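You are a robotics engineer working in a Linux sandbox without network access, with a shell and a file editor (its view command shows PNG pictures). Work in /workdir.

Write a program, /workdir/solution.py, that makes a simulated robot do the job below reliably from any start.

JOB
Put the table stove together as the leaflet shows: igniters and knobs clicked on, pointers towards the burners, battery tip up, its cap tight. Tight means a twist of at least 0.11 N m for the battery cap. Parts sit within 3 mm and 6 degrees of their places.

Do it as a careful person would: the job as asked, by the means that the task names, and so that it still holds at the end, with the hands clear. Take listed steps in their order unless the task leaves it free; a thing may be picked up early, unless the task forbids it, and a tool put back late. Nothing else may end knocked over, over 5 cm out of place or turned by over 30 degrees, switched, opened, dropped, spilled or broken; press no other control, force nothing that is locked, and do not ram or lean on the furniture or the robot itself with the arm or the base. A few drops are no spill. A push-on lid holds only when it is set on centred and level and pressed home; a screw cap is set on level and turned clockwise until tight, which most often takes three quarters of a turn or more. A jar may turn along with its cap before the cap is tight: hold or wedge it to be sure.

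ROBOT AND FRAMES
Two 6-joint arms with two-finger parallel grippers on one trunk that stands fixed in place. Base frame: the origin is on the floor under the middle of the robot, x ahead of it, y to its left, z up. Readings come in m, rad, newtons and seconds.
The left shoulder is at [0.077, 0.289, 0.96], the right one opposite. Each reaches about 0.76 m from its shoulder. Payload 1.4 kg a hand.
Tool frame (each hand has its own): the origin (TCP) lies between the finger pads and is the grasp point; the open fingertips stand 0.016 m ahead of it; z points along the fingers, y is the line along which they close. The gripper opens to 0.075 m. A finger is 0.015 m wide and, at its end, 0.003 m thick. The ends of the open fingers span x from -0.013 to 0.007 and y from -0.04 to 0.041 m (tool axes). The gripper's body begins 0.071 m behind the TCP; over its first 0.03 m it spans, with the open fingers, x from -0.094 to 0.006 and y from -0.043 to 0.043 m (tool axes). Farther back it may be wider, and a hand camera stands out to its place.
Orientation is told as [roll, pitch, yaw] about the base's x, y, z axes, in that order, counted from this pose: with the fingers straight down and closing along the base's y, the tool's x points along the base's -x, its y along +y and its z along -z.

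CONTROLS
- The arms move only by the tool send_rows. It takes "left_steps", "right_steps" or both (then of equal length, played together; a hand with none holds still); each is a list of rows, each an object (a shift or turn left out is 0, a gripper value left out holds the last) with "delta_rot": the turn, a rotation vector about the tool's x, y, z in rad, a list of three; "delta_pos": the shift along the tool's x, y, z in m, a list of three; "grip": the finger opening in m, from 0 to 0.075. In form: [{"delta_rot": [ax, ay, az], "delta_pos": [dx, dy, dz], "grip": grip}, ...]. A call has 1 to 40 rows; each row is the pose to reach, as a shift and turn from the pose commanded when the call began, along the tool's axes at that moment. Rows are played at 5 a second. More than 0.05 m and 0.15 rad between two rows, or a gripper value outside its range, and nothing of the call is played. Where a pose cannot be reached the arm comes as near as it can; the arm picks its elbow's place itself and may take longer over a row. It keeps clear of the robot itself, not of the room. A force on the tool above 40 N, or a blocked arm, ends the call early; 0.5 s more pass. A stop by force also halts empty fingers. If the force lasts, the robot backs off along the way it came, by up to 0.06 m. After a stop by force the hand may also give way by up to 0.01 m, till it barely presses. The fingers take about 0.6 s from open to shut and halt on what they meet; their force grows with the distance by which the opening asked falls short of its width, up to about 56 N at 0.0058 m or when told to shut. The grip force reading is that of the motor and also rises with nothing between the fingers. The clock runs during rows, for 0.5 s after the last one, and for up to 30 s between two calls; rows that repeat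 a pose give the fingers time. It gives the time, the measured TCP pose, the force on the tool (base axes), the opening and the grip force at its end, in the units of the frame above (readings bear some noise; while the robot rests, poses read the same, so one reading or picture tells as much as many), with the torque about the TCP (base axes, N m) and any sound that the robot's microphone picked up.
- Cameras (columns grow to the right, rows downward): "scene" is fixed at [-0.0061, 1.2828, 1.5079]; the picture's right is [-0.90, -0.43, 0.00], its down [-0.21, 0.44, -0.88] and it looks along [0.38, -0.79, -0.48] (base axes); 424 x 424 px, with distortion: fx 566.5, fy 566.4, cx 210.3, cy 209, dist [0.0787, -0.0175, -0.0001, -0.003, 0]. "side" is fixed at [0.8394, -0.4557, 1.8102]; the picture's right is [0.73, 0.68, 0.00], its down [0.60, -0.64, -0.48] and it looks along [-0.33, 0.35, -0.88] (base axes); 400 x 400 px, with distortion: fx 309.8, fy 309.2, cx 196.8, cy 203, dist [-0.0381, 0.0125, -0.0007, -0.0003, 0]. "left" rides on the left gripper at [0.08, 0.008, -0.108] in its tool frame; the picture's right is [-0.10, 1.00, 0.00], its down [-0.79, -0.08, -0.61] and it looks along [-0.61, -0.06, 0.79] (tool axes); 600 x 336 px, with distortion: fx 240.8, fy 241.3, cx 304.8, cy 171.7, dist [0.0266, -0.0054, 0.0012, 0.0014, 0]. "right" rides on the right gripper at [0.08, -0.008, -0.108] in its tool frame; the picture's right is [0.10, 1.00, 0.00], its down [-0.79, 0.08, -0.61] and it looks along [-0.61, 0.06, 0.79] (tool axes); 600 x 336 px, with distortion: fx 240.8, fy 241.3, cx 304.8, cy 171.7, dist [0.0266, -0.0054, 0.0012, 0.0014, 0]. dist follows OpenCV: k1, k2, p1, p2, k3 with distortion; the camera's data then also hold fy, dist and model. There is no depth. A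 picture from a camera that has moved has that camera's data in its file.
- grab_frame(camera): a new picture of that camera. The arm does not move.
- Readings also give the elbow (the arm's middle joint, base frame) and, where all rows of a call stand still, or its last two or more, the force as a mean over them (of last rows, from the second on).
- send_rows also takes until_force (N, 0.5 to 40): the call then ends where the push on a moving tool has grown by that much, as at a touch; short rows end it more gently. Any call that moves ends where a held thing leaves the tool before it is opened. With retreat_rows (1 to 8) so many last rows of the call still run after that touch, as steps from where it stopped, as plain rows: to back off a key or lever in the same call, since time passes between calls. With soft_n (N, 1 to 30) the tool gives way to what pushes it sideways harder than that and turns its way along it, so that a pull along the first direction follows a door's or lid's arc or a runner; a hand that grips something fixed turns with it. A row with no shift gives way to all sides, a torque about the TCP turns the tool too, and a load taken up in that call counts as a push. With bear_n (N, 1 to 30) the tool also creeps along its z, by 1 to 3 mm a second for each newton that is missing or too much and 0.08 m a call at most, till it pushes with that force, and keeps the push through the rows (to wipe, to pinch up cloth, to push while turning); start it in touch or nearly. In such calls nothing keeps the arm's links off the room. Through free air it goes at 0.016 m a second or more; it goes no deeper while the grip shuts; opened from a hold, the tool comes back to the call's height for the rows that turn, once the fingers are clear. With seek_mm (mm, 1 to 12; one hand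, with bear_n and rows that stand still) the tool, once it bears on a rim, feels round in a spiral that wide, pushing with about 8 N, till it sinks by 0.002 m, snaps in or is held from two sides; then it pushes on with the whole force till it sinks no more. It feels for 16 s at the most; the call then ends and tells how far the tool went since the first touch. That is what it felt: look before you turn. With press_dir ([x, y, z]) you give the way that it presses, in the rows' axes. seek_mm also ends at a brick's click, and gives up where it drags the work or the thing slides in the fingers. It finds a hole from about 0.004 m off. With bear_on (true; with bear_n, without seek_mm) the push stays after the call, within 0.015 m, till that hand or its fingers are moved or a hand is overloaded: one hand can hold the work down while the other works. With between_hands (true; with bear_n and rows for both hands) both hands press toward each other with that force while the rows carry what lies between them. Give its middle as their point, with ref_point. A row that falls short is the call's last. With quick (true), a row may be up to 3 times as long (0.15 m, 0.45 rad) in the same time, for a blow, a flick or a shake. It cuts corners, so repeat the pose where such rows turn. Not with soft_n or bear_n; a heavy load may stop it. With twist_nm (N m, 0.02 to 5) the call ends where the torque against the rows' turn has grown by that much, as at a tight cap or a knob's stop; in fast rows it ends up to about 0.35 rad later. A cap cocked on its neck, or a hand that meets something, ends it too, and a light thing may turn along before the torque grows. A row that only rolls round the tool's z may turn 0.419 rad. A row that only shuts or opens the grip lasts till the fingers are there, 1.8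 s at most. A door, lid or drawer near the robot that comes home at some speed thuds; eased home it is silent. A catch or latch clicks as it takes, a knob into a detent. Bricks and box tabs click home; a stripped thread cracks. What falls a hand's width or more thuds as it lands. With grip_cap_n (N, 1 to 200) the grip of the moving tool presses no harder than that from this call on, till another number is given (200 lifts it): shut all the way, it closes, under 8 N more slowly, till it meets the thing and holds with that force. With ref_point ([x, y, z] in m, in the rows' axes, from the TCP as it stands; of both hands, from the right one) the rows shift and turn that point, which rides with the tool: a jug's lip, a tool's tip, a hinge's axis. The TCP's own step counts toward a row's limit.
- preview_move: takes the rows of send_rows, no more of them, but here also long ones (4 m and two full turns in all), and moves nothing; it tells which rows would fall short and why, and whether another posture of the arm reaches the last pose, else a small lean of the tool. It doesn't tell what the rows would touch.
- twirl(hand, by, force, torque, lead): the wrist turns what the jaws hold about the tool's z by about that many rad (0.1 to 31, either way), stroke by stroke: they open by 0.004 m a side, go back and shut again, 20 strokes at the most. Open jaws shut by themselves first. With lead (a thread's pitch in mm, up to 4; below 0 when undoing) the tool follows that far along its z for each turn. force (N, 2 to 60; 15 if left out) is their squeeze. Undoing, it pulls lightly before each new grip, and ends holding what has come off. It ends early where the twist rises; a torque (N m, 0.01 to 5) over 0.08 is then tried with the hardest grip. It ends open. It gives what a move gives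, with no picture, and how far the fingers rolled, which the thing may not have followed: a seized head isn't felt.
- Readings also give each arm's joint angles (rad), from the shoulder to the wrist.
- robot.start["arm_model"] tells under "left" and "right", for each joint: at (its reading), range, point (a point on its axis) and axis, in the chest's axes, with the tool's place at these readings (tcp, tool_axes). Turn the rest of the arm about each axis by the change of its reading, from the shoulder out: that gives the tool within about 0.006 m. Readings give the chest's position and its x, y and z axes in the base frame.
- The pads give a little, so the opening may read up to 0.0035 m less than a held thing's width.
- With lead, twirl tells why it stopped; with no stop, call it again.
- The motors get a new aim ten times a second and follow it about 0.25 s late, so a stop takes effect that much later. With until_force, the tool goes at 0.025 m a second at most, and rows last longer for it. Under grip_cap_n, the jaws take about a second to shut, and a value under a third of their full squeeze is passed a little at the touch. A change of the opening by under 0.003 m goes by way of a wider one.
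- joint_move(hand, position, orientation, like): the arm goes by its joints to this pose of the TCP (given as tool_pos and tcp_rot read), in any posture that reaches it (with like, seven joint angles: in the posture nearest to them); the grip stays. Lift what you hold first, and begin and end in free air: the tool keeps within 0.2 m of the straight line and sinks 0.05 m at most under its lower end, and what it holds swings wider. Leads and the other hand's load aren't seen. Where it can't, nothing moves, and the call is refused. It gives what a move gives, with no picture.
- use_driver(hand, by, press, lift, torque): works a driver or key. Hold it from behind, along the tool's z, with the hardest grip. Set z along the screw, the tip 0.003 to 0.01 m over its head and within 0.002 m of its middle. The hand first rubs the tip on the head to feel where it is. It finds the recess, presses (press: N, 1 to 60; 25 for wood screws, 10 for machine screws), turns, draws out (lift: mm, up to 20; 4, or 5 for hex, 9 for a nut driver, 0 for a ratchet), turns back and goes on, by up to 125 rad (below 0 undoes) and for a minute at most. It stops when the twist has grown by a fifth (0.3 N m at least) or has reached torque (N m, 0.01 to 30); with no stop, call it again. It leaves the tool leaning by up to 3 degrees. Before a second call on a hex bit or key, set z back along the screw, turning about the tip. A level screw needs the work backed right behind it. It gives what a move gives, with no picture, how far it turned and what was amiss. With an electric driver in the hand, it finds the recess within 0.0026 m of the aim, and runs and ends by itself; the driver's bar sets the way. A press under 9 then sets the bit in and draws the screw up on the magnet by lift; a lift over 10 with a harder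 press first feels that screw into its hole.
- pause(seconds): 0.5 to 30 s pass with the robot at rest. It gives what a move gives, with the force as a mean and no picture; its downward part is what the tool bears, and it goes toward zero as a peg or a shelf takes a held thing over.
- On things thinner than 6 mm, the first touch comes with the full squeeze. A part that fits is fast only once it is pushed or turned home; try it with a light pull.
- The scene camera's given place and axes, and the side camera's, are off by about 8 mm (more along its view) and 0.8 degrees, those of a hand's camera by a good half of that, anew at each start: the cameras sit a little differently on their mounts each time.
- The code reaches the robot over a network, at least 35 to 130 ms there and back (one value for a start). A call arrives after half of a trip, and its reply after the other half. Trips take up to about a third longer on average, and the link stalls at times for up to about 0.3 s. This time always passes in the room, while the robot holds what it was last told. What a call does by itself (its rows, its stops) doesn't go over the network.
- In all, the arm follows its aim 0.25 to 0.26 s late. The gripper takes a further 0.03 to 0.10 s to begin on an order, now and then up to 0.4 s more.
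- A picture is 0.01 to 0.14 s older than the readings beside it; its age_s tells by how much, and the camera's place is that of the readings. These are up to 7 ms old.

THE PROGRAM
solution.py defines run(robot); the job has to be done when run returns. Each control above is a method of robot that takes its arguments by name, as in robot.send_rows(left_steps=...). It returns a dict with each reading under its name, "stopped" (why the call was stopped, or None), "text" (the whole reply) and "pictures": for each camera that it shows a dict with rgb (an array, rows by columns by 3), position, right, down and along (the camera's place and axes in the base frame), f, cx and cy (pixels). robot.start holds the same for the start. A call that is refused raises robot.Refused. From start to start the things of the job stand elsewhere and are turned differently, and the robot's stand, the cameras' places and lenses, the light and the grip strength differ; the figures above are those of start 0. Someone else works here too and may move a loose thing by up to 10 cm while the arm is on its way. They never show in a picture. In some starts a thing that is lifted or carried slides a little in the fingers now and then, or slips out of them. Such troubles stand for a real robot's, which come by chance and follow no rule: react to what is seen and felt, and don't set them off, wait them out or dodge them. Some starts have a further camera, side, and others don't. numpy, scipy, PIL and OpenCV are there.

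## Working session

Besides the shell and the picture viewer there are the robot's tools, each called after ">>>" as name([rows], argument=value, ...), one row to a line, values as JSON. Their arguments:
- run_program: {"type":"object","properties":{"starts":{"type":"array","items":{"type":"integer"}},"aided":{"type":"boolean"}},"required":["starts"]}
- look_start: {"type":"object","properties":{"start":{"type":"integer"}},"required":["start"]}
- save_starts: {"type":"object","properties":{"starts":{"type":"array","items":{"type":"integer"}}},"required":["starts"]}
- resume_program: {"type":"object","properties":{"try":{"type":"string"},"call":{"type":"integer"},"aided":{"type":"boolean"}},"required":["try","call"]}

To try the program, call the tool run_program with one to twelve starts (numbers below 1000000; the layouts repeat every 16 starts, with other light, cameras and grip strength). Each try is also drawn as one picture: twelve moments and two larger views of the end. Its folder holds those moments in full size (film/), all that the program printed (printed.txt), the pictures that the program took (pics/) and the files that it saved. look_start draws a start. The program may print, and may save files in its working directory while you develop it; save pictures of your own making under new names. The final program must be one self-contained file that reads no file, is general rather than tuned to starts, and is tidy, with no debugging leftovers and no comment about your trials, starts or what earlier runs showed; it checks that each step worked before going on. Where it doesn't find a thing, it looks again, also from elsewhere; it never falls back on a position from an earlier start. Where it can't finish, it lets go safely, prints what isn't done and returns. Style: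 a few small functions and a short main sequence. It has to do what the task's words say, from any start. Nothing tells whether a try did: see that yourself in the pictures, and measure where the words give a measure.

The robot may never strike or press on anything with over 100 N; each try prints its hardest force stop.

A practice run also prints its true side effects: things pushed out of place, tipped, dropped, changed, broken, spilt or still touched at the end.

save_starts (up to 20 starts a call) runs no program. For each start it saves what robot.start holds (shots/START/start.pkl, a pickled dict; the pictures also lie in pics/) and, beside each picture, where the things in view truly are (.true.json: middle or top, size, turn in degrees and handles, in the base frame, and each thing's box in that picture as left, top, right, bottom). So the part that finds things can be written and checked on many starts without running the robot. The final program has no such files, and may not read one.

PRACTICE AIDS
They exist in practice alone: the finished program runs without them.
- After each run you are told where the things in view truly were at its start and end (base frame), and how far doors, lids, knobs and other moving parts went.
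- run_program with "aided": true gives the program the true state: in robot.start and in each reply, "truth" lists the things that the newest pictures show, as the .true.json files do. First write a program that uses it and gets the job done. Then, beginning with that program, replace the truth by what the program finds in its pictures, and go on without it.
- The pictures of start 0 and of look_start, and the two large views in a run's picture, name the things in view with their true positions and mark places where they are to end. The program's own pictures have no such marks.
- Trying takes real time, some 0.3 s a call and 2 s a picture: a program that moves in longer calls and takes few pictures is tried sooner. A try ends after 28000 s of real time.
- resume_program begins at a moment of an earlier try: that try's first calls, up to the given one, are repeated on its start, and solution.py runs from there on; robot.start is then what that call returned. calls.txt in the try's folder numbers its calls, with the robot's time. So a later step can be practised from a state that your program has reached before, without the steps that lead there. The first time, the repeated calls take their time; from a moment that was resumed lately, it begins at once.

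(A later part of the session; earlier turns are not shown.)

```bash
cd /workdir; cat src/40_hand.py src/50_arm.py src/60_scene.py
```

```text
# ---------------------------------------------------------------- the hand

OPEN = 0.075
# Cuts through a finger, in mm: z, x of its front and of its back, its thickness in front, its set-back behind.
FINGER = np.array([(15.3, 6.1, -4.9, 2.9, 0), (8, 5.7, -11.8, 4.45, 0), (0, 5.3, -19, 6.2, 0.1),
                   (-8, 4.9, -27, 7.85, 0.8), (-18, 4.3, -36.5, 12.3, 1.5), (-30, 3.7, -48, 18.05, 1.5),
                   (-42, 3, -59.5, 23.8, 1.5), (-49, 2.6, -66, 26.55, 1.5)]) * MM


def finger_corners(gap):
    """By finger and cut, the corners front outside, back inside, front inside and back outside."""
    z, front, back, thick, set_back = FINGER.T
    corners = np.stack([np.c_[front, thick, z], np.c_[back, set_back, z],
                        np.c_[front, 0 * z, z], np.c_[back, set_back + 3 * MM, z]], 1) + gap / 2 * LEFT
    return np.stack([corners, corners * [1, -1, 1]])


def lattice(*spans):
    return np.stack(np.meshgrid(*(np.linspace(*span) for span in spans)), -1).reshape(-1, 3) * MM


def hand_points(gap):
    """Points all over the hand in the tool frame, and the room that each of them wants."""
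    corners = finger_corners(gap)
    corners = np.concatenate([corners, (corners[:, 1:] + corners[:, :-1]) / 2], 1)
    fingers = np.concatenate([corners, (corners[:, :, :2] + corners[:, :, 1::-1]) / 2], 2).reshape(-1, 3)
    body = lattice((-94, 6, 6), (-48, 48, 5), (-105, -68, 2))
    camera = lattice((64, 96, 3), (-22, 22, 4), (-124, -94, 2))
    wrist = lattice((-75, -10, 2), (-35, 35, 2), (-200, -140, 2))
    points = np.vstack([fingers, body, camera, wrist])
    return points, np.clip(0.07 * (0.012 - points[:, 2]), 0, 0.005)


class FingerOutline:
    """The outline of the open fingers as their camera sees it."""
    dark = True

    def __init__(self, gap):
        rows = []
        for finger, side in zip(finger_corners(gap), (1, -1)):
            for line, outward in ((finger[:, 0], side * LEFT), (finger[:5, 1], -side * LEFT)):
                rows += [(a + (b - a) * t, (b - a) / 6, outward) for a, b in zip(line, line[1:]) for t in np.arange(0.5, 6) / 6]
        self.rows = np.swapaxes(rows, 0, 1)

    def edges(self, eye):
        return self.rows

    def hides(self, points, eye):
        return np.zeros(len(points), bool)


def mask_hand(view, tool, gap):
    corners, half = finger_corners(gap), max(gap / 2 + 0.027, 0.056) / MM
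    pieces = [finger[i:i + 2].reshape(-1, 3) for finger in corners for i in range(len(FINGER) - 1)]
    hand = np.zeros_like(view.free)
    for piece in [*pieces, lattice((-3, 4, 2), (-half, half, 2), (-85, -48.5, 2))]:
        cv2.fillConvexPoly(hand, cv2.convexHull(np.round(view.pixel(carry(tool, piece))).astype(np.int32)), 1)
    view.free[cv2.dilate(hand, cv2.getStructuringElement(cv2.MORPH_ELLIPSE, (7, 7))) > 0] = 0


def true_mount(picture, mount, gap):
    """The camera's pose in the tool frame as the fingers' outline tells it, and how well that outline was met."""
    fingers = SimpleNamespace(shape=FingerOutline(gap), pose=np.eye(4))
    found = fit(View(picture, mount), [fingers], mount[:3, 3], spread(5, 0.4), tries=12)
    return inverse(nudged(np.eye(4), found.step, mount[:3, 3])) @ mount, found.support


# ---------------------------------------------------------------- the arms

class Trouble(Exception):
    """A step did not work out."""


class Chain:
    """An arm's kinematics: a turret, three parallel joints and a two-joint wrist."""
    USED = [0, 1, 3, 4, 5, 6]

    def __init__(self, start, side):
        model, chest = start["arm_model"][side], pose(start["chest position"], np.array(start["chest axes"]).T)
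        self.limits, self.zero = np.array(model["range"])[self.USED], np.array(model["at"])[self.USED]
        self.points = carry(chest, model["point"])[self.USED]
        self.axes = unit(np.array(model["axis"])[self.USED] @ chest[:3, :3].T)
        self.tip = chest @ pose(model["tcp"], Rotation.from_matrix(np.array(model["tool_axes"]).T).as_matrix())
        straight = np.array([0, 0, 0, 0, np.pi / 2, 0])
        self.tip, self.points, self.axes = self.frames(straight)
        self.zero, self.foot = straight, self.points[0]
        point, axis = self.points[5], self.axes[5]
        self.wrist = point + axis * ((self.points[4] - point) @ axis)
        self.links = np.diff(self.flat(np.vstack([self.points[1:4], self.wrist])))
        self.limits[2, 0] = 0.2 - np.angle(self.links[1] / self.links[0])

    @staticmethod
    def flat(v):
        return v[..., 2] + 1j * v[..., 0]

    def frames(self, q):
        """The tool's pose, and a point and the direction of each joint's axis."""
        T, points, axes = np.eye(4), [], []
        for point, axis, angle in zip(self.points, self.axes, q - self.zero):
            points.append(carry(T, point))
            axes.append(T[:3, :3] @ axis)
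            T = T @ pose(point, axis * angle) @ pose(-point)
        return T @ self.tip, np.array(points), np.array(axes)

    def tool(self, q):
        return self.frames(q)[0]

    def joints(self, tools):
        """The joint angles for a stack of tool poses, elbow up."""
        flat, (upper, fore, last), moved = self.flat, self.links, tools @ inverse(self.tip)
        wrist = (moved[:, :3] @ np.r_[self.wrist, 1]) - self.foot
        heading = np.arctan2(wrist[:, 1], wrist[:, 0])
        turned = (turns(UP, -heading) @ moved)[:, :3, :3]
        roll_axis = turned @ self.axes[5]
        swing = np.arcsin(np.clip(roll_axis @ np.cross(self.axes[4], self.axes[5]), -1, 1))
        pitch = np.angle(flat(roll_axis) / flat(self.axes[5]) * -1j) + np.pi / 2
        span = wrist[:, 2] + 1j * norm(wrist[:, :2]) - flat(self.points[1] - self.foot) - last * np.exp(1j * pitch)
        bend = np.arccos(np.clip((abs(span) ** 2 - abs(upper) ** 2 - abs(fore) ** 2) / (2 * abs(upper * fore)), -1, 1))
        elbow = bend - np.angle(fore / upper)
        shoulder = np.angle(span / (upper + fore * np.exp(1j * elbow)))
        rest = (turns(self.axes[4], -swing) @ turns(LEFT, -pitch))[:, :3, :3] @ turned
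        return np.c_[heading * self.axes[0, 2], shoulder, elbow, pitch - shoulder - elbow,
                     swing + np.pi / 2, rotvec(rest) @ self.axes[5]]

    def sag(self, q):
        """How far the joints give under the arm's weight without their readings showing it."""
        tool, points, axes = self.frames(q)
        masses = np.array([(points[1] + points[2]) / 2, (points[2] + points[3]) / 2, *points[4:], carry(tool, [-0.03, 0, -0.1])])
        weights = np.triu(np.ones((6, 5)), -1) * [9.8, 8.8, 3.9, 3.4, 6.9]
        torques = np.einsum("jm,jmi,ji->j", weights, np.cross(UP, masses - points[:, None]), axes)
        return torques * [0, 1.45, -0.5, 10.8, 12.2, 0] * 0.001

    def room(self, q):
        """How far the joint nearest to a limit is from it."""
        return np.minimum(q - self.limits[:, 0], self.limits[:, 1] - q).min(-1)


class Arm:
    """One arm. Its joints stick, and trail their aim by `droop` plus or minus FRICTION.

    `error` separates its readings from its true pose: joint offsets, a step at the foot, a step at the hand,
    and joint offsets that pass as the arm moves. Pictures of the stove keep it up to date.
    """
    PASSING = np.diag([1.2, 1.2, 1.2, 2, 2, 2]) ** 2 * 1e-6
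    UNKNOWN = block_diag(np.eye(6) * 0.03 ** 2, spread([20, 20, 1.5], [0.5, 0.5, 3]), spread(1.4, 0.4), PASSING)
    FASTEST = np.array([0.12, 0.12, 0.12, 0.2, 0.2, 0.2])
    BACKLASH, SLACK, FRICTION, BACK_OFF = 0.001 * np.array([
        [3.6, 1.5, 0.7, 0.6, 2.5, 1.5], [3, 17, 12, 10, 6, 7], [10, 25, 17, 16, 16, 16], [8, -20, -20, 40, 20, 20]])

    def __init__(self, robot, side):
        self.robot, self.side, self.chain = robot, side, Chain(robot.start, side)
        self.error, self.cov, self.sure = np.zeros(24), self.UNKNOWN.copy(), False
        self.droop, self.grey, self.aim, self.sounds = np.zeros(6), None, None, ""
        self.take_in(robot.start)
        self.looked_from = self.q
        self.mount = inverse(self.reading) @ camera_pose(robot.start["pictures"][side])

    def take_in(self, reply):
        """Takes in the readings; with no aim known, the arm is taken to aim at the pose that it has."""
        turn = Rotation.from_euler("xyz", reply[self.side + "_tcp_rot"]).as_matrix()
        self.reading = pose(reply[self.side + "_tool_pos"], turn) @ FINGERS_DOWN
        self.aim = self.reading if self.aim is None else self.aim
        read, aimed = self.chain.joints(np.array([self.reading, self.aim]))
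        self.q = read + self.chain.sag(read) - self.BACKLASH * np.tanh((aimed - read) / self.SLACK)
        self.gap, self.sounds = reply[self.side + "_finger_gap"], self.sounds + str(reply.get("heard", ""))

    def corrections(self):
        joints, foot, hand, passing = self.error.reshape(4, 6)
        return joints + passing, nudged(np.eye(4), foot, self.chain.foot), pose(*hand.reshape(2, 3))

    def tool_at(self, q):
        joints, foot, wrist = self.corrections()
        return foot @ self.chain.tool(q + joints) @ wrist

    def joints_for(self, tools):
        joints, foot, wrist = self.corrections()
        q = self.chain.joints((inverse(foot) @ tools @ inverse(wrist)).reshape(-1, 4, 4)) - joints
        return q.reshape(*tools.shape[:-2], 6)

    @property
    def tool(self):
        return self.tool_at(self.q)

    def jacobian(self, pivot):
        joints, foot, _ = self.corrections()
        _, points, axes = self.chain.frames(self.q + joints)
        axes = axes @ foot[:3, :3].T
        return np.c_[np.cross(axes, pivot - carry(foot, points)), axes].T

    def sensitivity(self, pivot):
        """The hand's step about the pivot for a change of each entry of `error`."""
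        tool, by_joints = self.tool, self.jacobian(pivot)
        return np.hstack([by_joints, lever(pivot - self.chain.foot), lever(pivot - tool[:3, 3]) @ both_axes(tool), by_joints])

    def doubt(self, pivot):
        H = self.sensitivity(pivot)
        return H @ self.cov @ H.T

    def correct(self, found, pivot):
        """Takes in that something fixed appeared moved by found.step."""
        seen_from, prior = inverse(nudged(np.eye(4), found.step, pivot)) @ self.tool, self.doubt(pivot)
        gain = self.cov @ self.sensitivity(pivot).T @ np.linalg.inv(prior)
        for _ in range(3):
            self.error += gain @ step_between(self.tool, seen_from, pivot)
        self.cov -= gain @ (prior - found.cov) @ gain.T
        self.cov = (self.cov + self.cov.T) / 2

    def send(self, aims, grip=None, **options):
        """Plays the aims, with further rows where two of them lie too far apart; tells why it was stopped, if it was."""
        poses = [self.aim]
        for aim in aims:
            last = poses[-1]
            step = step_between(last, aim, last[:3, 3])
            count = int(max(norm(step[:3]) / 0.048, norm(step[3:]) / 0.146)) + 1
            poses += [nudged(last, step * (k + 1) / count, last[:3, 3]) for k in range(count)]
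        for first in range(1, len(poses), 40):
            shifts = inverse(self.aim) @ poses[first:first + 40]
            rows = [{"delta_pos": T[:3, 3].tolist(), "delta_rot": rotvec(T).tolist(),
                     **({} if grip is None else {"grip": float(np.clip(grip, 0, OPEN))})} for T in shifts]
            reply = self.robot.send_rows(**{self.side + "_steps": rows}, **options)
            stopped = reply["stopped"] or next((reply[key] for key in reply if "out of reach" in key), None)
            self.aim = None if stopped or "bear_n" in options else self.aim @ shifts[-1]
            aim_lost = self.aim is None
            self.take_in(reply)
            if aim_lost:
                self.ease()
            if stopped:
                return stopped

    def ease(self):
        """Sets the aim anew, at rest where the arm is: rows count from it, and a stop or a push leaves it unknown."""
        aim = self.aim_for(self.q)
        turn = Rotation.from_matrix((aim @ FINGERS_DOWN)[:3, :3]).as_euler("xyz")
        with contextlib.suppress(self.robot.Refused):
            reply = self.robot.joint_move(hand=self.side, position=aim[:3, 3].tolist(), orientation=turn.tolist(),
                                          like=np.insert(self.q, 2, 0).tolist())
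            self.aim = aim
            self.take_in(reply)

    def aim_for(self, q, motion=np.zeros(6)):
        """The aim that brings the joints to q at the end of this motion."""
        q = q - self.chain.sag(q) + self.droop + self.FRICTION * np.clip(motion / 0.002, -1, 1)
        return self.chain.tool(np.clip(q, self.chain.limits[:, 0], self.chain.limits[:, 1]))

    def aims_along(self, path, stride):
        aims = []
        for last, q in itertools.pairwise(path):
            step = step_between(self.chain.tool(last), self.chain.tool(q), self.chain.tool(last)[:3, 3])
            count = int(max(norm(step[:3]) / stride, norm(step[3:]) / 0.135, *(abs(q - last) / self.FASTEST))) + 1
            aims += [self.aim_for(last + (q - last) * (k + 1) / count, q - last) for k in range(count)]
        return aims

    def follow(self, path, grip=None, stride=0.04, **options):
        """Moves through the joint angles of the path."""
        aims = self.aims_along([self.q, *path], stride)
        return self.send(aims + aims[-1:] * 3, grip, **options)

    def approach(self, goal, grip=None):
        """Comes down to the tool pose slowly and always from the same side, so that the joints trail alike each time."""
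        q = self.joints_for(goal)
        aims = self.aims_along([self.q, q + self.BACK_OFF], 0.008) + self.aims_along([q + self.BACK_OFF, q], 0.002)
        stopped = self.send(aims + aims[-1:] * 2, grip)
        if stopped:
            raise Trouble("the arm was stopped: " + stopped)

    def settle(self, goal, within, grip=None):
        """Approaches the tool pose until the arm gets that near to it, learning from each miss."""
        for _ in range(4):
            self.approach(goal, grip)
            missed = self.joints_for(goal) - self.q
            self.droop = np.clip(self.droop + 0.7 * np.clip(missed, -0.035, 0.035), -0.07, 0.07)
            if norm((self.tool - goal)[:3, 3] * [1, 1, 0.5]) < within * 1.2:
                return

    def rise(self, by, stride=0.008):
        return self.follow([raised(self, self.q, self.tool[2, 3] + by)], stride=stride)

    def grip(self, opening):
        self.send([self.aim], opening)

    def downwards(self):
        return (-UP @ self.aim[:3, :3]).tolist()

    def look(self):
        kept = 0.85 * np.exp(-2 * norm(self.q - self.looked_from))
        fade = np.r_[np.ones(18), np.full(6, kept)]
        self.error, self.cov, self.looked_from = self.error * fade, self.cov * np.outer(fade, fade), self.q
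        self.cov[18:, 18:] += (1 - kept ** 2) * self.PASSING
        return self.robot.grab_frame(camera=self.side)["pictures"][self.side]

    def view(self, picture):
        view = View(picture, self.tool @ self.mount, self.grey)
        mask_hand(view, self.tool, self.gap)
        return view


# ---------------------------------------------------------------- moving about the table

STAND = SimpleNamespace(shape=Shape(bars=[((-200, -450, 700), (183, 450, 878))]), pose=np.eye(4))


def tool_facing(heading, pitch):
    """Tool poses at the origin whose fingers lean by the pitch from straight down towards the heading."""
    heading, pitch = (a.ravel() for a in np.meshgrid(heading, pitch))
    return turns(UP, heading) @ turns(LEFT, -pitch) @ FINGERS_DOWN


def lifted(tools, by):
    return pose(UP * by) @ tools


def clearance(tools, gap, things, load=None):
    """For each tool pose, how far the hand and its load keep from the table and the things, up to 30 mm."""
    points, room = hand_points(gap)
    if load is not None:
        carried = carry(load.in_hand, load.shape.points[::3])
        points, room = np.vstack([points, carried]), np.r_[room, np.zeros(len(carried))]
    points = carry(tools.reshape(-1, 4, 4), points)
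    low = points[..., 2] < PLATE_Z + 0.1
    spots = points[low]
    gaps = np.minimum(spots[:, 2] - TABLE_Z, 0.035)
    for thing in things:
        local = carry(inverse(thing.pose), spots)
        near = (local[:, 0] ** 2 + local[:, 1] ** 2 < (thing.shape.radius + 0.03) ** 2) & (local[:, 2] < thing.shape.top + 0.03)
        gaps[near] = np.minimum(gaps[near], thing.shape.distance(local[near]))
    everywhere = np.full(low.shape, 0.035)
    everywhere[low] = gaps
    return (everywhere - room).min(-1).clip(None, 0.03).reshape(tools.shape[:-2])


def raised(arm, q, height):
    """Joint angles that hold the tool at the height or above, as nearly over its place at q as the arm can."""
    tool = arm.tool_at(q)
    inward = unit((arm.chain.foot - tool[:3, 3]) * [1, 1, 0])
    options = [nudged(lifted(tool, max(height - tool[2, 3], 0)), np.r_[inward * pull, np.cross(UP, inward) * -lean], tool[:3, 3])
               for lean in (0, 0.15, 0.3, 0.5) for pull in (0, 0.01, -0.01, 0.02, -0.02, 0.04, -0.04, 0.06, 0.09)]
    joints = arm.joints_for(np.array(options))
    return next((q for q in joints if arm.chain.room(q) > 0.02), q)


def route(arm, goal, things, load=None, margin=0.02):
    """The lowest path to the goal's joint angles that keeps clear of everything."""
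    def slack(path):
        legs = [np.linspace(a, b, int(norm(b - a) / 0.04) + 2) for a, b in zip([arm.q, *path], path)]
        tools = np.array([arm.tool_at(q) for q in np.vstack(legs)])
        gaps = clearance(tools, arm.gap, things, load)
        ends = [gaps[i] - 0.001 + 0.25 * norm(tools[:, :3, 3] - tools[i, :3, 3]) for i in (0, -1)]
        return (gaps - np.minimum(np.minimum(*ends), margin)).min()

    ends, tried = np.array([arm.tool[:3, 3], arm.tool_at(goal)[:3, 3]]), []
    level = max(ends[:, 2].max(), PLATE_Z + 0.04 if norm(ends[0] - ends[1]) > 0.12 else 0)
    for lift in (None, 0, 0.02, 0.04, 0.07, 0.1, 0.14, 0.18)[int(ends[:, 2].min() < level - 0.04):]:
        path = [goal] if lift is None else [raised(arm, arm.q, level + lift), raised(arm, goal, level + lift), goal]
        tried.append((slack(path), path))
        if tried[-1][0] >= 0:
            break
    return max(tried, key=lambda entry: entry[0])[1]


def vantage(arm, target, distance, things, heading, pitch):
    """Joint angles from which the camera shows the target in the free part of its picture.

    The heading, counted from the arm's own, and the pitch are wishes, in degrees.
    """
    headings, pitches = np.arange(-90, 91, 15), np.arange(-25, 46, 5)
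    away = target - arm.chain.foot
    tools = tool_facing(np.arctan2(away[1], away[0]) + headings * DEG, pitches * DEG)
    tools[:, :3, 3] = target - tools[:, :3, :3] @ (arm.mount[:3, 3] + distance * np.array([-0.36, 0, 0.93]))
    joints = arm.joints_for(tools)
    cost = (abs(pitches - pitch)[:, None] + 0.25 * abs(headings - heading)).ravel().astype(float)
    usable = arm.chain.room(joints) > 0.08
    for thing in things:
        back = inverse(thing.pose)
        cost += 40 * thing.shape.hides(carry(back @ tools, [arm.mount[:3, 3]])[:, 0], carry(back, target))
    usable[usable] = clearance(tools[usable], arm.gap, things) > 0.02
    return joints[np.argmin(np.where(usable, cost, np.inf))] if usable.any() else None
```

```bash
cd /workdir; cat src/70_plan.py src/80_work.py
```

```text
# ---------------------------------------------------------------- planning grasps

HEADINGS = turns(UP, np.arange(24) * np.pi / 12)


def opening_for(kind):
    return min(kind.width + 0.02, OPEN)


def crowding(gaps):
    return np.where(gaps > -0.001, 4 * np.exp((0.002 - gaps) / 0.0025), np.inf)


@functools.cache
def grasps_of(kind):
    """Tool poses in the part's frame, by heading and by style, and what each of them costs."""
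    styles, costs = [], []
    pitches = np.arange(-65, 66, 5) if kind.slender else np.arange(-30, 51, 5)
    for (rank, offset), pitch in itertools.product(enumerate(kind.offsets), pitches * DEG):
        tool = tool_facing([0], [pitch])[0]
        pinch = carry(tool, np.array([0.6 + 3 * np.clip(pitch / 0.5, -1, 1), 0, 15.3]) * MM)
        tool[:3, 3] = offset[0] - pinch[0], offset[1], kind.tip - carry(tool, finger_corners(0)[0, 0])[:, 2].min()
        styles.append(tool)
        costs.append(((pitch - 0.1) / (0.35 if kind is KNOB else 0.6)) ** 2 + 0.3 * (rank == 2))
    own = SimpleNamespace(shape=kind.shape, pose=pose([0.5, 0, 0.8]))
    costs = np.tile(costs + crowding(clearance(own.pose @ styles, opening_for(kind), [own])), (len(HEADINGS), 1))
    if kind.folds == 4:
        costs[np.arange(len(HEADINGS)) % 6 > 0] = np.inf
    return HEADINGS[:, None] @ np.array(styles), costs


def awkwardness(arms, kind, tools, things):
    """For each arm and each tool pose round a part of this kind, a cost; infinite if out of reach or blocked."""
    room = np.array([np.minimum(*(arm.chain.room(arm.joints_for(lifted(tools, up))) for up in (0, 0.025))) for arm in arms])
    reached, blocked = (room > 0.02).any(0), np.full(tools.shape[:-2], np.inf)
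    if reached.any():
        blocked[reached] = crowding(clearance(lifted(tools[reached], 0.003), opening_for(kind), things))
    return np.where(room > 0.02, 4 * np.exp(-room.clip(0) / 0.12) + blocked, np.inf)


def strain(arms, kind, T, things):
    return awkwardness(arms, kind, T @ grasps_of(kind)[0], things)


def by_yaw(table):
    """The strain for each yaw at which the part may be set down."""
    return np.array([np.roll(table, -k, axis=1) for k in range(len(HEADINGS))])


def next_leg(arms, part, seat, things, spots, failures):
    """The arm, the grasp and the pose to carry the part to: its seat, or one of the spots for a change of grasp.

    The more often it has failed, the more the choice is varied.
    """
    kind, (grasps, style), change = part.kind, grasps_of(part.kind), 4
    start = strain(arms, kind, part.pose, things) + style
    start += min(failures, 3) * np.random.default_rng(failures).random((len(arms), len(HEADINGS), 1))
    targets, ends = seat @ HEADINGS, by_yaw(strain(arms, kind, seat, things))
    if kind.folds:
        targets, ends = targets[::len(HEADINGS) // kind.folds], ends[::len(HEADINGS) // kind.folds]
    if (start + ends).min() > 2.5 * change and (spots := spots()):
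        rests, onward = np.vstack([by_yaw(strain(arms, kind, spot, things)) for spot in spots]), ends
        for _ in range(2):
            via = rests + (rests + style + onward.min(0) + change).min((1, 2, 3), keepdims=True)
            onward = np.vstack([ends, via])
        targets, ends = np.vstack([targets, *(spot @ HEADINGS for spot in spots)]), onward
    target, arm, heading, way = np.unravel_index(np.argmin(start + ends), ends.shape)
    cost = (start + ends).min()
    if cost == np.inf:
        raise Trouble("no grasp brings it to its place")
    return SimpleNamespace(arm=arms[arm], grasp=grasps[heading, way], target=targets[target], cost=cost,
                           last=norm(targets[target][:3, 3] - seat[:3, 3]) < 1e-6)


def rest_for(arm, part, things, spots):
    """The best of the spots, turned as it suits, for the arm to set down the part that it holds; or None."""
    targets = np.array([spot @ heading for spot in spots for heading in HEADINGS]).reshape(-1, 4, 4)
    costs = awkwardness([arm], part.kind, targets @ inverse(part.in_hand), things)[0] + 10 * norm((targets - part.pose)[:, :3, 3])
    return targets[np.argmin(costs)] if np.isfinite(costs).any() else None


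def stroke_for(arms, cap, things):
    """The arm, the first grasp and the angle of a long and easy clockwise stroke on the cap."""
    grasps, style = grasps_of(cap.kind)
    table = strain(arms, cap.kind, cap.pose, things) + style
    costs = np.maximum.accumulate([np.roll(table, k, axis=1) for k in range(10)])[1:]
    costs += 24 / np.arange(1, 10)[:, None, None, None]
    if costs.min() == np.inf:
        raise Trouble("no grasp can turn it")
    steps, arm, heading, way = np.unravel_index(np.argmin(costs), costs.shape)
    return arms[arm], grasps[heading, way], (steps + 1) * 2 * np.pi / len(HEADINGS)


def free_spots(kind, stove, mat, things):
    """Level places on the stove's plate and on the mat where a part of this kind can be set down for a while."""
    (near, right, _), (far, left, _) = mat.shape.bars[0]
    r, spots = kind.shape.radius, []
    plate = carry(stove.pose, lattice((-108 + r / MM, 108 - r / MM, 13), (-188 + r / MM, 188 - r / MM, 25), (0, 0, 1)))
    floor = lattice(((near + r) / MM + 5, min(far - r, 0.62) / MM, 16), ((right + r) / MM + 5, (left - r) / MM - 5, 40), (750, 750, 1))
    places = np.vstack([plate, floor])
    gaps = np.min([thing.shape.distance(carry(inverse(thing.pose), places + UP * up)) for up in (0.012,)
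                   for thing in things if thing is not mat and thing is not stove] + [np.full(len(places), 1.0)], 0)
    local = carry(inverse(stove.pose), places)
    beside = norm(local[:, None, :2] - STOVE.discs[:, 4:]) - STOVE.discs[:, 1]
    gaps = np.minimum(gaps, np.where(places[:, 2] > MAT_Z + 0.01, beside.min(1), STOVE.distance(local) - 0.01))
    for place in places[np.argsort(-np.minimum(gaps - r, 0.03) + 0.05 * abs(places[:, 1]))]:
        if gaps[np.argmin(norm(places - place))] > r + 0.008 and all(norm(place - spot) > 0.06 for spot in spots):
            spots.append(place)
    return [pose(spot) for spot in spots[:30]]


# ---------------------------------------------------------------- the work

PARKED = np.array([-0.78, 0.05, 1.65, 1.4, 1.57, 0])
# Joint angles from which an arm's camera shows its half of the table.
SURVEY = ((0.27, 0, 1.95, 1.27, 1.73, -1.12), (0.45, 0.45, 1.45, 1.42, 1.5, 0.4), (0.5, 0.75, 0.9, 1.4, 1.7, -1),
          (0.1, 0.7, 0.95, 1.4, 1.4, 1.35), (-0.05, 0.7, 0.95, 1.4, 1.74, -1.4), (-0.35, 0.75, 0.9, 1.4, 1.57, 0.9),
          (-0.65, 0.6, 1.15, 1.4, 1.46, 0.7), (-0.39, 0.22, 1.71, 1.38, 1.64, -0.38))
STEADY, PINCH = spread(0.4, 0.15), np.array([0, 0, 0.01])
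TRIES, TWIST = 7, 0.25


def pointer_of(view, knob):
    """By how much the knob's white line is turned from the x axis of its pose."""
    def seen(frames, along, across):
        points = carry(knob.pose @ frames, lattice(along, across, (22, 22, 1)))
        return cv2.remap(view.rgb.mean(-1, dtype=np.float32), view.pixel(points).astype(np.float32), None, cv2.INTER_CUBIC)

    frames = np.vstack([lifted(turns(UP, np.arange(120) * 3 * DEG), up * MM) for up in np.linspace(-1.6, 1.6, 9)])
    line = seen(frames, (4.8, 13.8, 9), (-0.5, 0.5, 2))
    around = np.hstack([seen(frames, (4.8, 12.3, 6), (-2.8, 2.8, 2)), seen(frames, (1.5, 2.8, 3), (-0.5, 0.5, 2))])
    best, along, across = frames[np.argmax(line.mean(1) - 0.3 * line.std(1) - around.mean(1))], (5.5, 13, 8), (-3, 3, 25)
    patch = seen(best[None], along, across).reshape(25, 8)
    weights = (patch - 0.6 * np.percentile(patch, 20) - 0.4 * patch.max(0)).clip(1e-6)
    middles = np.linspace(*across) @ weights / weights.sum(0)
    return wrapped(yaw_of(best) + np.polyfit(np.r_[0, np.linspace(*along)], np.r_[0, middles], 1, w=np.r_[0.2, np.ones(8)])[0])


def squared_up(part):
    """Levels a part that stands flat; turns a round part that leans about its own axis till its y axis is level."""
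    if tilt_of(part.pose) < 4 * DEG:
        part.pose = pose(part.middle, UP * yaw_of(part.pose)) @ pose(-UP * part.shape.top / 2)
    elif not part.kind.folds:
        part.pose = part.pose @ pose(turn=UP * np.arctan2(part.pose[2, 1], part.pose[2, 0]))


class Work:
    """What the robot knows of the table, and the steps that it takes on it."""

    def __init__(self, robot):
        self.arms = [Arm(robot, side) for side in ("left", "right")]
        self.stove, self.loose, self.fitted, self.failures = None, [], [], 0
        self.mat = SimpleNamespace(shape=Shape(bars=[((150, -900, 700), (900, 900, 815))]), pose=np.eye(4))
        for arm in self.arms:
            arm.mount, _ = true_mount(robot.start["pictures"][arm.side], arm.mount, arm.gap)
            arm.ease()

    def things(self, but=None):
        return [*self.hiding(but), self.mat, STAND]

    def hiding(self, but=None):
        return [thing for thing in (self.stove, *self.fitted, *self.loose) if thing is not but and thing is not None]

    def park(self, arm):
        if norm(arm.q - PARKED) > 0.3:
            arm.follow(route(arm, PARKED, self.things()))

    def go(self, arm, q, grip=None, load=None):
        for other in self.arms:
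            if other is not arm:
                self.park(other)
        stopped = arm.follow(route(arm, q, self.things(load), load), grip, stride=0.025 if load else 0.04)
        if stopped:
            raise Trouble("the arm was stopped: " + stopped)

    def look(self, arm, load=None):
        """A view from the arm's camera; what it shows of the stove corrects the arm's pose first."""
        picture, pivot = arm.look(), arm.tool[:3, 3]
        if load:
            load.pose = arm.tool @ load.in_hand
        match = functools.partial(fit, arm.view(picture), [self.stove, *self.fitted], pivot, others=self.loose)
        found = match(arm.doubt(pivot))
        if found.length > 700 and (found.support < 0.6 or found.surprise > 4):
            wide = match(arm.doubt(pivot) + spread(8, 2), tries=12)
            if wide.support > max(found.support + 0.08, 0.55):
                arm.cov += 0.3 * arm.UNKNOWN
                found = match(arm.doubt(pivot), tries=0, start=wide.step)
        arm.sure = found.support > 0.45 and found.length > 250 and found.surprise < 6
        if arm.sure:
            arm.correct(found, pivot)
        if load:
            load.pose = arm.tool @ load.in_hand
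        return arm.view(picture)

    def views_of(self, arm, place, distance, wishes, but=None):
        views = []
        for heading, pitch in wishes:
            q = vantage(arm, place, distance, self.things(but), heading, pitch)
            if q is not None and norm(q - arm.q) > 0.1:
                self.go(arm, q, OPEN)
            if q is not None:
                views.append(self.look(arm))
        return views

    def find_stove(self, arm):
        for x, y in ((0.52, 0), (0.44, 0), (0.6, 0), (0.52, 0.12), (0.52, -0.12)):
            self.go(arm, vantage(arm, np.array([x, y, PLATE_Z + 0.011]), 0.3, self.things(), 0, -15), OPEN)
            picture = arm.look()
            seen = stove_sighting(arm.view(picture))
            if seen is not None:
                self.stove = self.stove or SimpleNamespace(shape=STOVE, pose=pose([*seen[:2, 3], PLATE_Z], UP * yaw_of(seen)))
                pivot = self.stove.pose[:3, 3]
                start = step_between(self.stove.pose, seen, pivot)
                arm.correct(fit(arm.view(picture), [self.stove], pivot, arm.doubt(pivot), tries=0, start=start), pivot)
                arm.grey = mat_colour(arm.view(picture), self.stove)
                return
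        raise Trouble("the stove was not found")

    def survey(self, arm):
        """Views of the arm's half of the table."""
        views = []
        for q in SURVEY:
            self.go(arm, np.array(q), OPEN)
            views.append(self.look(arm))
        return views

    def take_stock(self):
        views = []
        for arm in self.arms:
            self.find_stove(arm)
            place = self.stove.pose[:3, 3] + [-0.02, 0.05 * np.sign(arm.chain.foot[1]), 0.012]
            self.views_of(arm, place, 0.22, ((70, -15), (-70, -5), (0, 30)))
            views += self.survey(arm)
        self.mat = mat_under(self.stove, views)
        self.loose = find_parts([kind for kind in LEAFLET for _ in kind.seats], views, [self.stove])
        for part in self.loose:
            squared_up(part)

    def plan(self, part, seat):
        things = self.things(part)
        return next_leg(self.arms, part, seat, things, lambda: free_spots(part.kind, self.stove, self.mat, things), self.failures)

    def nearest_arm(self, place):
        return min(self.arms, key=lambda arm: norm(arm.chain.foot - place))

    def inspect(self, arm, part):
        """Looks at the part closely from two sides and takes in how it lies now; tells whether it was there."""
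        others, slack = self.hiding(part), spread(1, 0.3)
        views = self.views_of(arm, part.middle, 0.16 + 0.8 * part.shape.radius, ((-55, 10), (55, 10)), part)
        known = best_pose([Part(part.kind, part.pose, part.cov + spread(4, 3))], views, others, slack)
        fresh = candidates(part.kind, views, [likely_places(view, [part.kind], MAT_Z - 0.003) for view in views], others, slack)
        best = max([known, *fresh], key=lambda found: found.score - 0.3 * norm(found.middle - part.middle))
        if best.score < 0.3:
            return False
        shift, part.pose, part.cov, part.score = norm(best.middle - part.middle), best.pose, best.cov + spread(0.7, 0.5), best.score
        squared_up(part)
        if part.kind is KNOB:
            part.pose = part.pose @ pose(turn=UP * np.angle(sum(np.exp(1j * pointer_of(view, part)) for view in views)))
        return shift < 0.025 or self.inspect(arm, part)

    def search(self, kind, views):
        """Adds the most convincing part of this kind that the views show besides the known ones."""
        found = [part for level in (MAT_Z - 0.003, PLATE_Z) for part in find_parts([kind], views, self.hiding(), level=level)]
        for part in sorted(found, key=lambda part: -part.score)[:1]:
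            squared_up(part)
            self.loose.append(part)
        return bool(found)

    def find(self, kind, seat):
        """A loose part of this kind, seen from close by. Where it is gone, looks round that place, then all over the table."""
        for attempt in range(5):
            parts = sorted((part for part in self.loose if part.kind is kind), key=lambda part: norm(part.middle - seat[:3, 3]))
            if not parts:
                self.search(kind, [view for arm in self.arms for view in self.survey(arm)])
                continue
            part, arm = parts[0], self.nearest_arm(parts[0].middle)
            with contextlib.suppress(Trouble):
                arm = self.plan(part, seat).arm
            if self.inspect(arm, part):
                return part
            self.loose.remove(part)
            if attempt < 2:
                self.search(kind, self.views_of(self.nearest_arm(part.middle), part.middle, 0.29, ((-60, -5), (0, -20), (60, -5))))
        raise Trouble("it was not found")

    def recheck(self, arm, part):
        found = part.match(arm.view(arm.look()), self.hiding(part), STEADY, 3)
        if found.support > 0.3:
            part.take_in(found, STEADY)
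        return found

    def pick(self, arm, part, grasp):
        kind = part.kind
        above = 0.02 + (0.015 if part.lying else part.shape.top - kind.tip)
        self.go(arm, arm.joints_for(lifted(part.pose @ grasp, above)), min(opening_for(kind) + 0.015, OPEN))
        if self.recheck(arm, part).support < 0.3:
            raise Trouble("it has been moved")
        for height in (0.003, 0, 0):
            arm.settle(lifted(part.pose @ grasp, height), 0.001 + height, opening_for(kind))
            self.recheck(arm, part)
            if norm((arm.tool - part.pose @ grasp)[:3, 3]) < 0.002:
                break
        slip = step_between(inverse(grasp), inverse(arm.tool) @ part.pose, PINCH) * [1, 0, 1, 0, 1, 0]
        arm.grip(0)
        part.in_hand = part.taken = nudged(inverse(grasp), slip, PINCH)
        arm.rise(0.025, 0.005)
        if not self.holds(arm, part):
            raise Trouble("the grasp missed it")

    def holds(self, arm, part):
        return -0.0035 < arm.gap - part.kind.width < 0.002

    def measure_load(self, arm, part):
        """Looks how the part sits between the fingers: as it was taken, unless it has clearly slid."""
        view, slack = self.look(arm, part), spread(0.2, 0.1)
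        if not self.holds(arm, part):
            raise Trouble("it slipped out of the fingers")
        swing = lever(part.middle - carry(arm.tool, PINCH)) @ both_axes(arm.tool)
        steady, slid = (Part(part.kind, arm.tool @ part.taken, swing @ doubt @ swing.T)
                        for doubt in (spread([1.2, 0.4, 1], [1.5, 2, 2.5]), spread([3.2, 0.5, 3.2], [3.5, 6, 4])))
        for guess, tries in ((steady, 2), (slid, 6)):
            guess.found = guess.match(view, [], slack, tries)
            guess.take_in(guess.found, slack)
        best = slid if slid.found.support > steady.found.support + 0.08 else steady
        if part.kind is KNOB:
            turned, known = pointer_of(view, best), yaw_of(inverse(best.pose) @ part.pose)
            best.pose = best.pose @ pose(turn=UP * (turned if abs(turned - known) > 6 * DEG else (turned + known) / 2))
        if best.found.support > 0.25:
            part.pose, part.in_hand = best.pose, inverse(arm.tool) @ best.pose
        if best is slid:
            part.taken = part.in_hand
        return best.found

    def line_up(self, arm, part, target, height):
        """Brings the held part to that height over the target."""
        for more in (0.012, 0, 0, 0, 0):
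            self.measure_load(arm, part)
            off = step_between(lifted(target, height), part.pose, target[:3, 3] + UP * height)
            if norm(off[:2]) < 0.0015 and abs(off[2]) < 0.003 and norm(off[3:5]) < 2 * DEG and abs(off[5]) < 1.5 * DEG:
                break
            arm.settle(lifted(target, height + more) @ inverse(part.in_hand), 0.001 + more / 4)

    def push_home(self, arm, part, seat):
        """Feels the part into its seat; tells whether it went all the way, and clicked if it is one that does."""
        kind, arm.sounds = part.kind, ""
        arm.approach(lifted(seat, max(kind.sink - 0.003, -0.001)) @ inverse(part.in_hand))
        for feeling in ({}, {"seek_mm": 5})[kind.press > 0:]:
            arm.send([arm.aim] * (5 + int(kind.sink / 0.003)), bear_n=kind.press or 6, press_dir=arm.downwards(), **feeling)
            self.measure_load(arm, part)
            if "snap" in arm.sounds if kind.press else part.pose[2, 3] - seat[2, 3] < max(0.0035, 0.4 * kind.sink):
                return True
        return False

    def place(self, arm, part, target, seated):
        height = part.kind.sink * seated + 0.005
        self.go(arm, arm.joints_for(lifted(target, height + 0.022) @ inverse(part.in_hand)), load=part)
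        for _ in range(3):
            self.line_up(arm, part, target, height)
            if not seated:
                arm.approach(lifted(target, -0.001) @ inverse(part.in_hand))
            if not seated or self.push_home(arm, part, target):
                return
            arm.rise(target[2, 3] + height + 0.01 - part.pose[2, 3])
        raise Trouble("it did not go home")

    def let_go(self, arm, part):
        part.pose, part.cov = arm.tool @ part.in_hand, spread(2, 3)
        arm.grip(min(part.kind.width + 0.014, OPEN))
        arm.rise(0.04)

    def sits(self, arm, part, seat):
        """Whether the view from just above shows the part in its seat."""
        view = self.look(arm)
        seen = Part(part.kind, seat, spread([2, 2, 1], [2, 2, 3]))
        found = seen.match(view, self.hiding(part), STEADY, 3)
        seen.take_in(found, STEADY)
        return found.support > 0.3 and norm(seen.middle - carry(seat, UP * part.shape.top / 2)) < 0.003 and tilt_of(seen.pose) < 5 * DEG

    def set_aside(self, arm, part, origin):
        things = self.things(part)
        rest = rest_for(arm, part, things, free_spots(part.kind, self.stove, self.mat, things))
        with contextlib.suppress(Trouble):
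            self.place(arm, part, origin if rest is None else rest, False)

    def carry_over(self, part, leg):
        """Takes the part one leg of its way; if it can't be placed there, it is set aside."""
        arm, origin, droop = leg.arm, part.pose, leg.arm.droop
        try:
            self.pick(arm, part, leg.grasp)
            droop = arm.droop
            self.place(arm, part, leg.target, leg.last)
        except Trouble:
            if self.holds(arm, part):
                self.set_aside(arm, part, origin)
            raise
        finally:
            arm.droop = droop
            if self.holds(arm, part):
                self.let_go(arm, part)

    def fit_part(self, kind, seat):
        seat, self.failures = self.stove.pose @ seat, 0
        for _ in range(TRIES):
            try:
                part = self.find(kind, seat)
                leg = self.plan(part, seat)
                self.carry_over(part, leg)
                if not leg.last:
                    continue
                if not kind.press and not self.sits(leg.arm, part, leg.target):
                    raise Trouble("it does not sit right")
                part.pose = leg.target
                self.loose.remove(part)
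                self.fitted.append(part)
                return
            except Trouble as trouble:
                self.failures += 1
                if self.failures == TRIES - 2:
                    raise trouble
        raise Trouble("it could not be brought to its place")

    def thread_left(self, arm, cap):
        """Measures how high the cap still stands over the plate."""
        found = fit(self.look(arm), [cap], cap.middle, spread([0.3, 0.3, 2], 1), tries=6)
        if found.support > 0.4:
            cap.pose = lifted(cap.pose, found.step[2])
        return cap.pose[2, 3] - PLATE_Z

    def tighten(self):
        """Turns the battery cap clockwise, stroke by stroke, till it is down and has stopped the hand twice running."""
        cap, stops = self.fitted[-1], 0
        arm, grasp, angle = stroke_for(self.arms, cap, self.things(cap))
        self.go(arm, arm.joints_for(lifted(cap.pose @ grasp, 0.04)), opening_for(cap.kind))
        for _ in range(int(2.5 * THREAD / PITCH * 2 * np.pi / angle)):
            nearly = self.thread_left(arm, cap) < 0.0012
            tools = cap.pose @ turns(UP, -np.linspace(0, angle, int(angle / (0.06 if nearly else 0.125)) + 2)) @ grasp
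            arm.settle(tools[0], 0.001, cap.kind.width + 0.012)
            arm.grip(0)
            stopped = arm.follow(arm.joints_for(tools[1:]), bear_n=4, press_dir=arm.downwards(), twist_nm=TWIST)
            arm.grip(cap.kind.width + 0.012)
            stops = stops + 1 if stopped and nearly else 0
            if stops == 2:
                break
            back = arm.joints_for(tools[::-1])
            arm.follow(back[np.argmin(norm(back - arm.q)):][::-2][::-1])
        arm.rise(0.04)
        if stops < 2:
            raise Trouble("it did not get tight")

    def withdraw(self):
        for arm in self.arms:
            self.park(arm)
```

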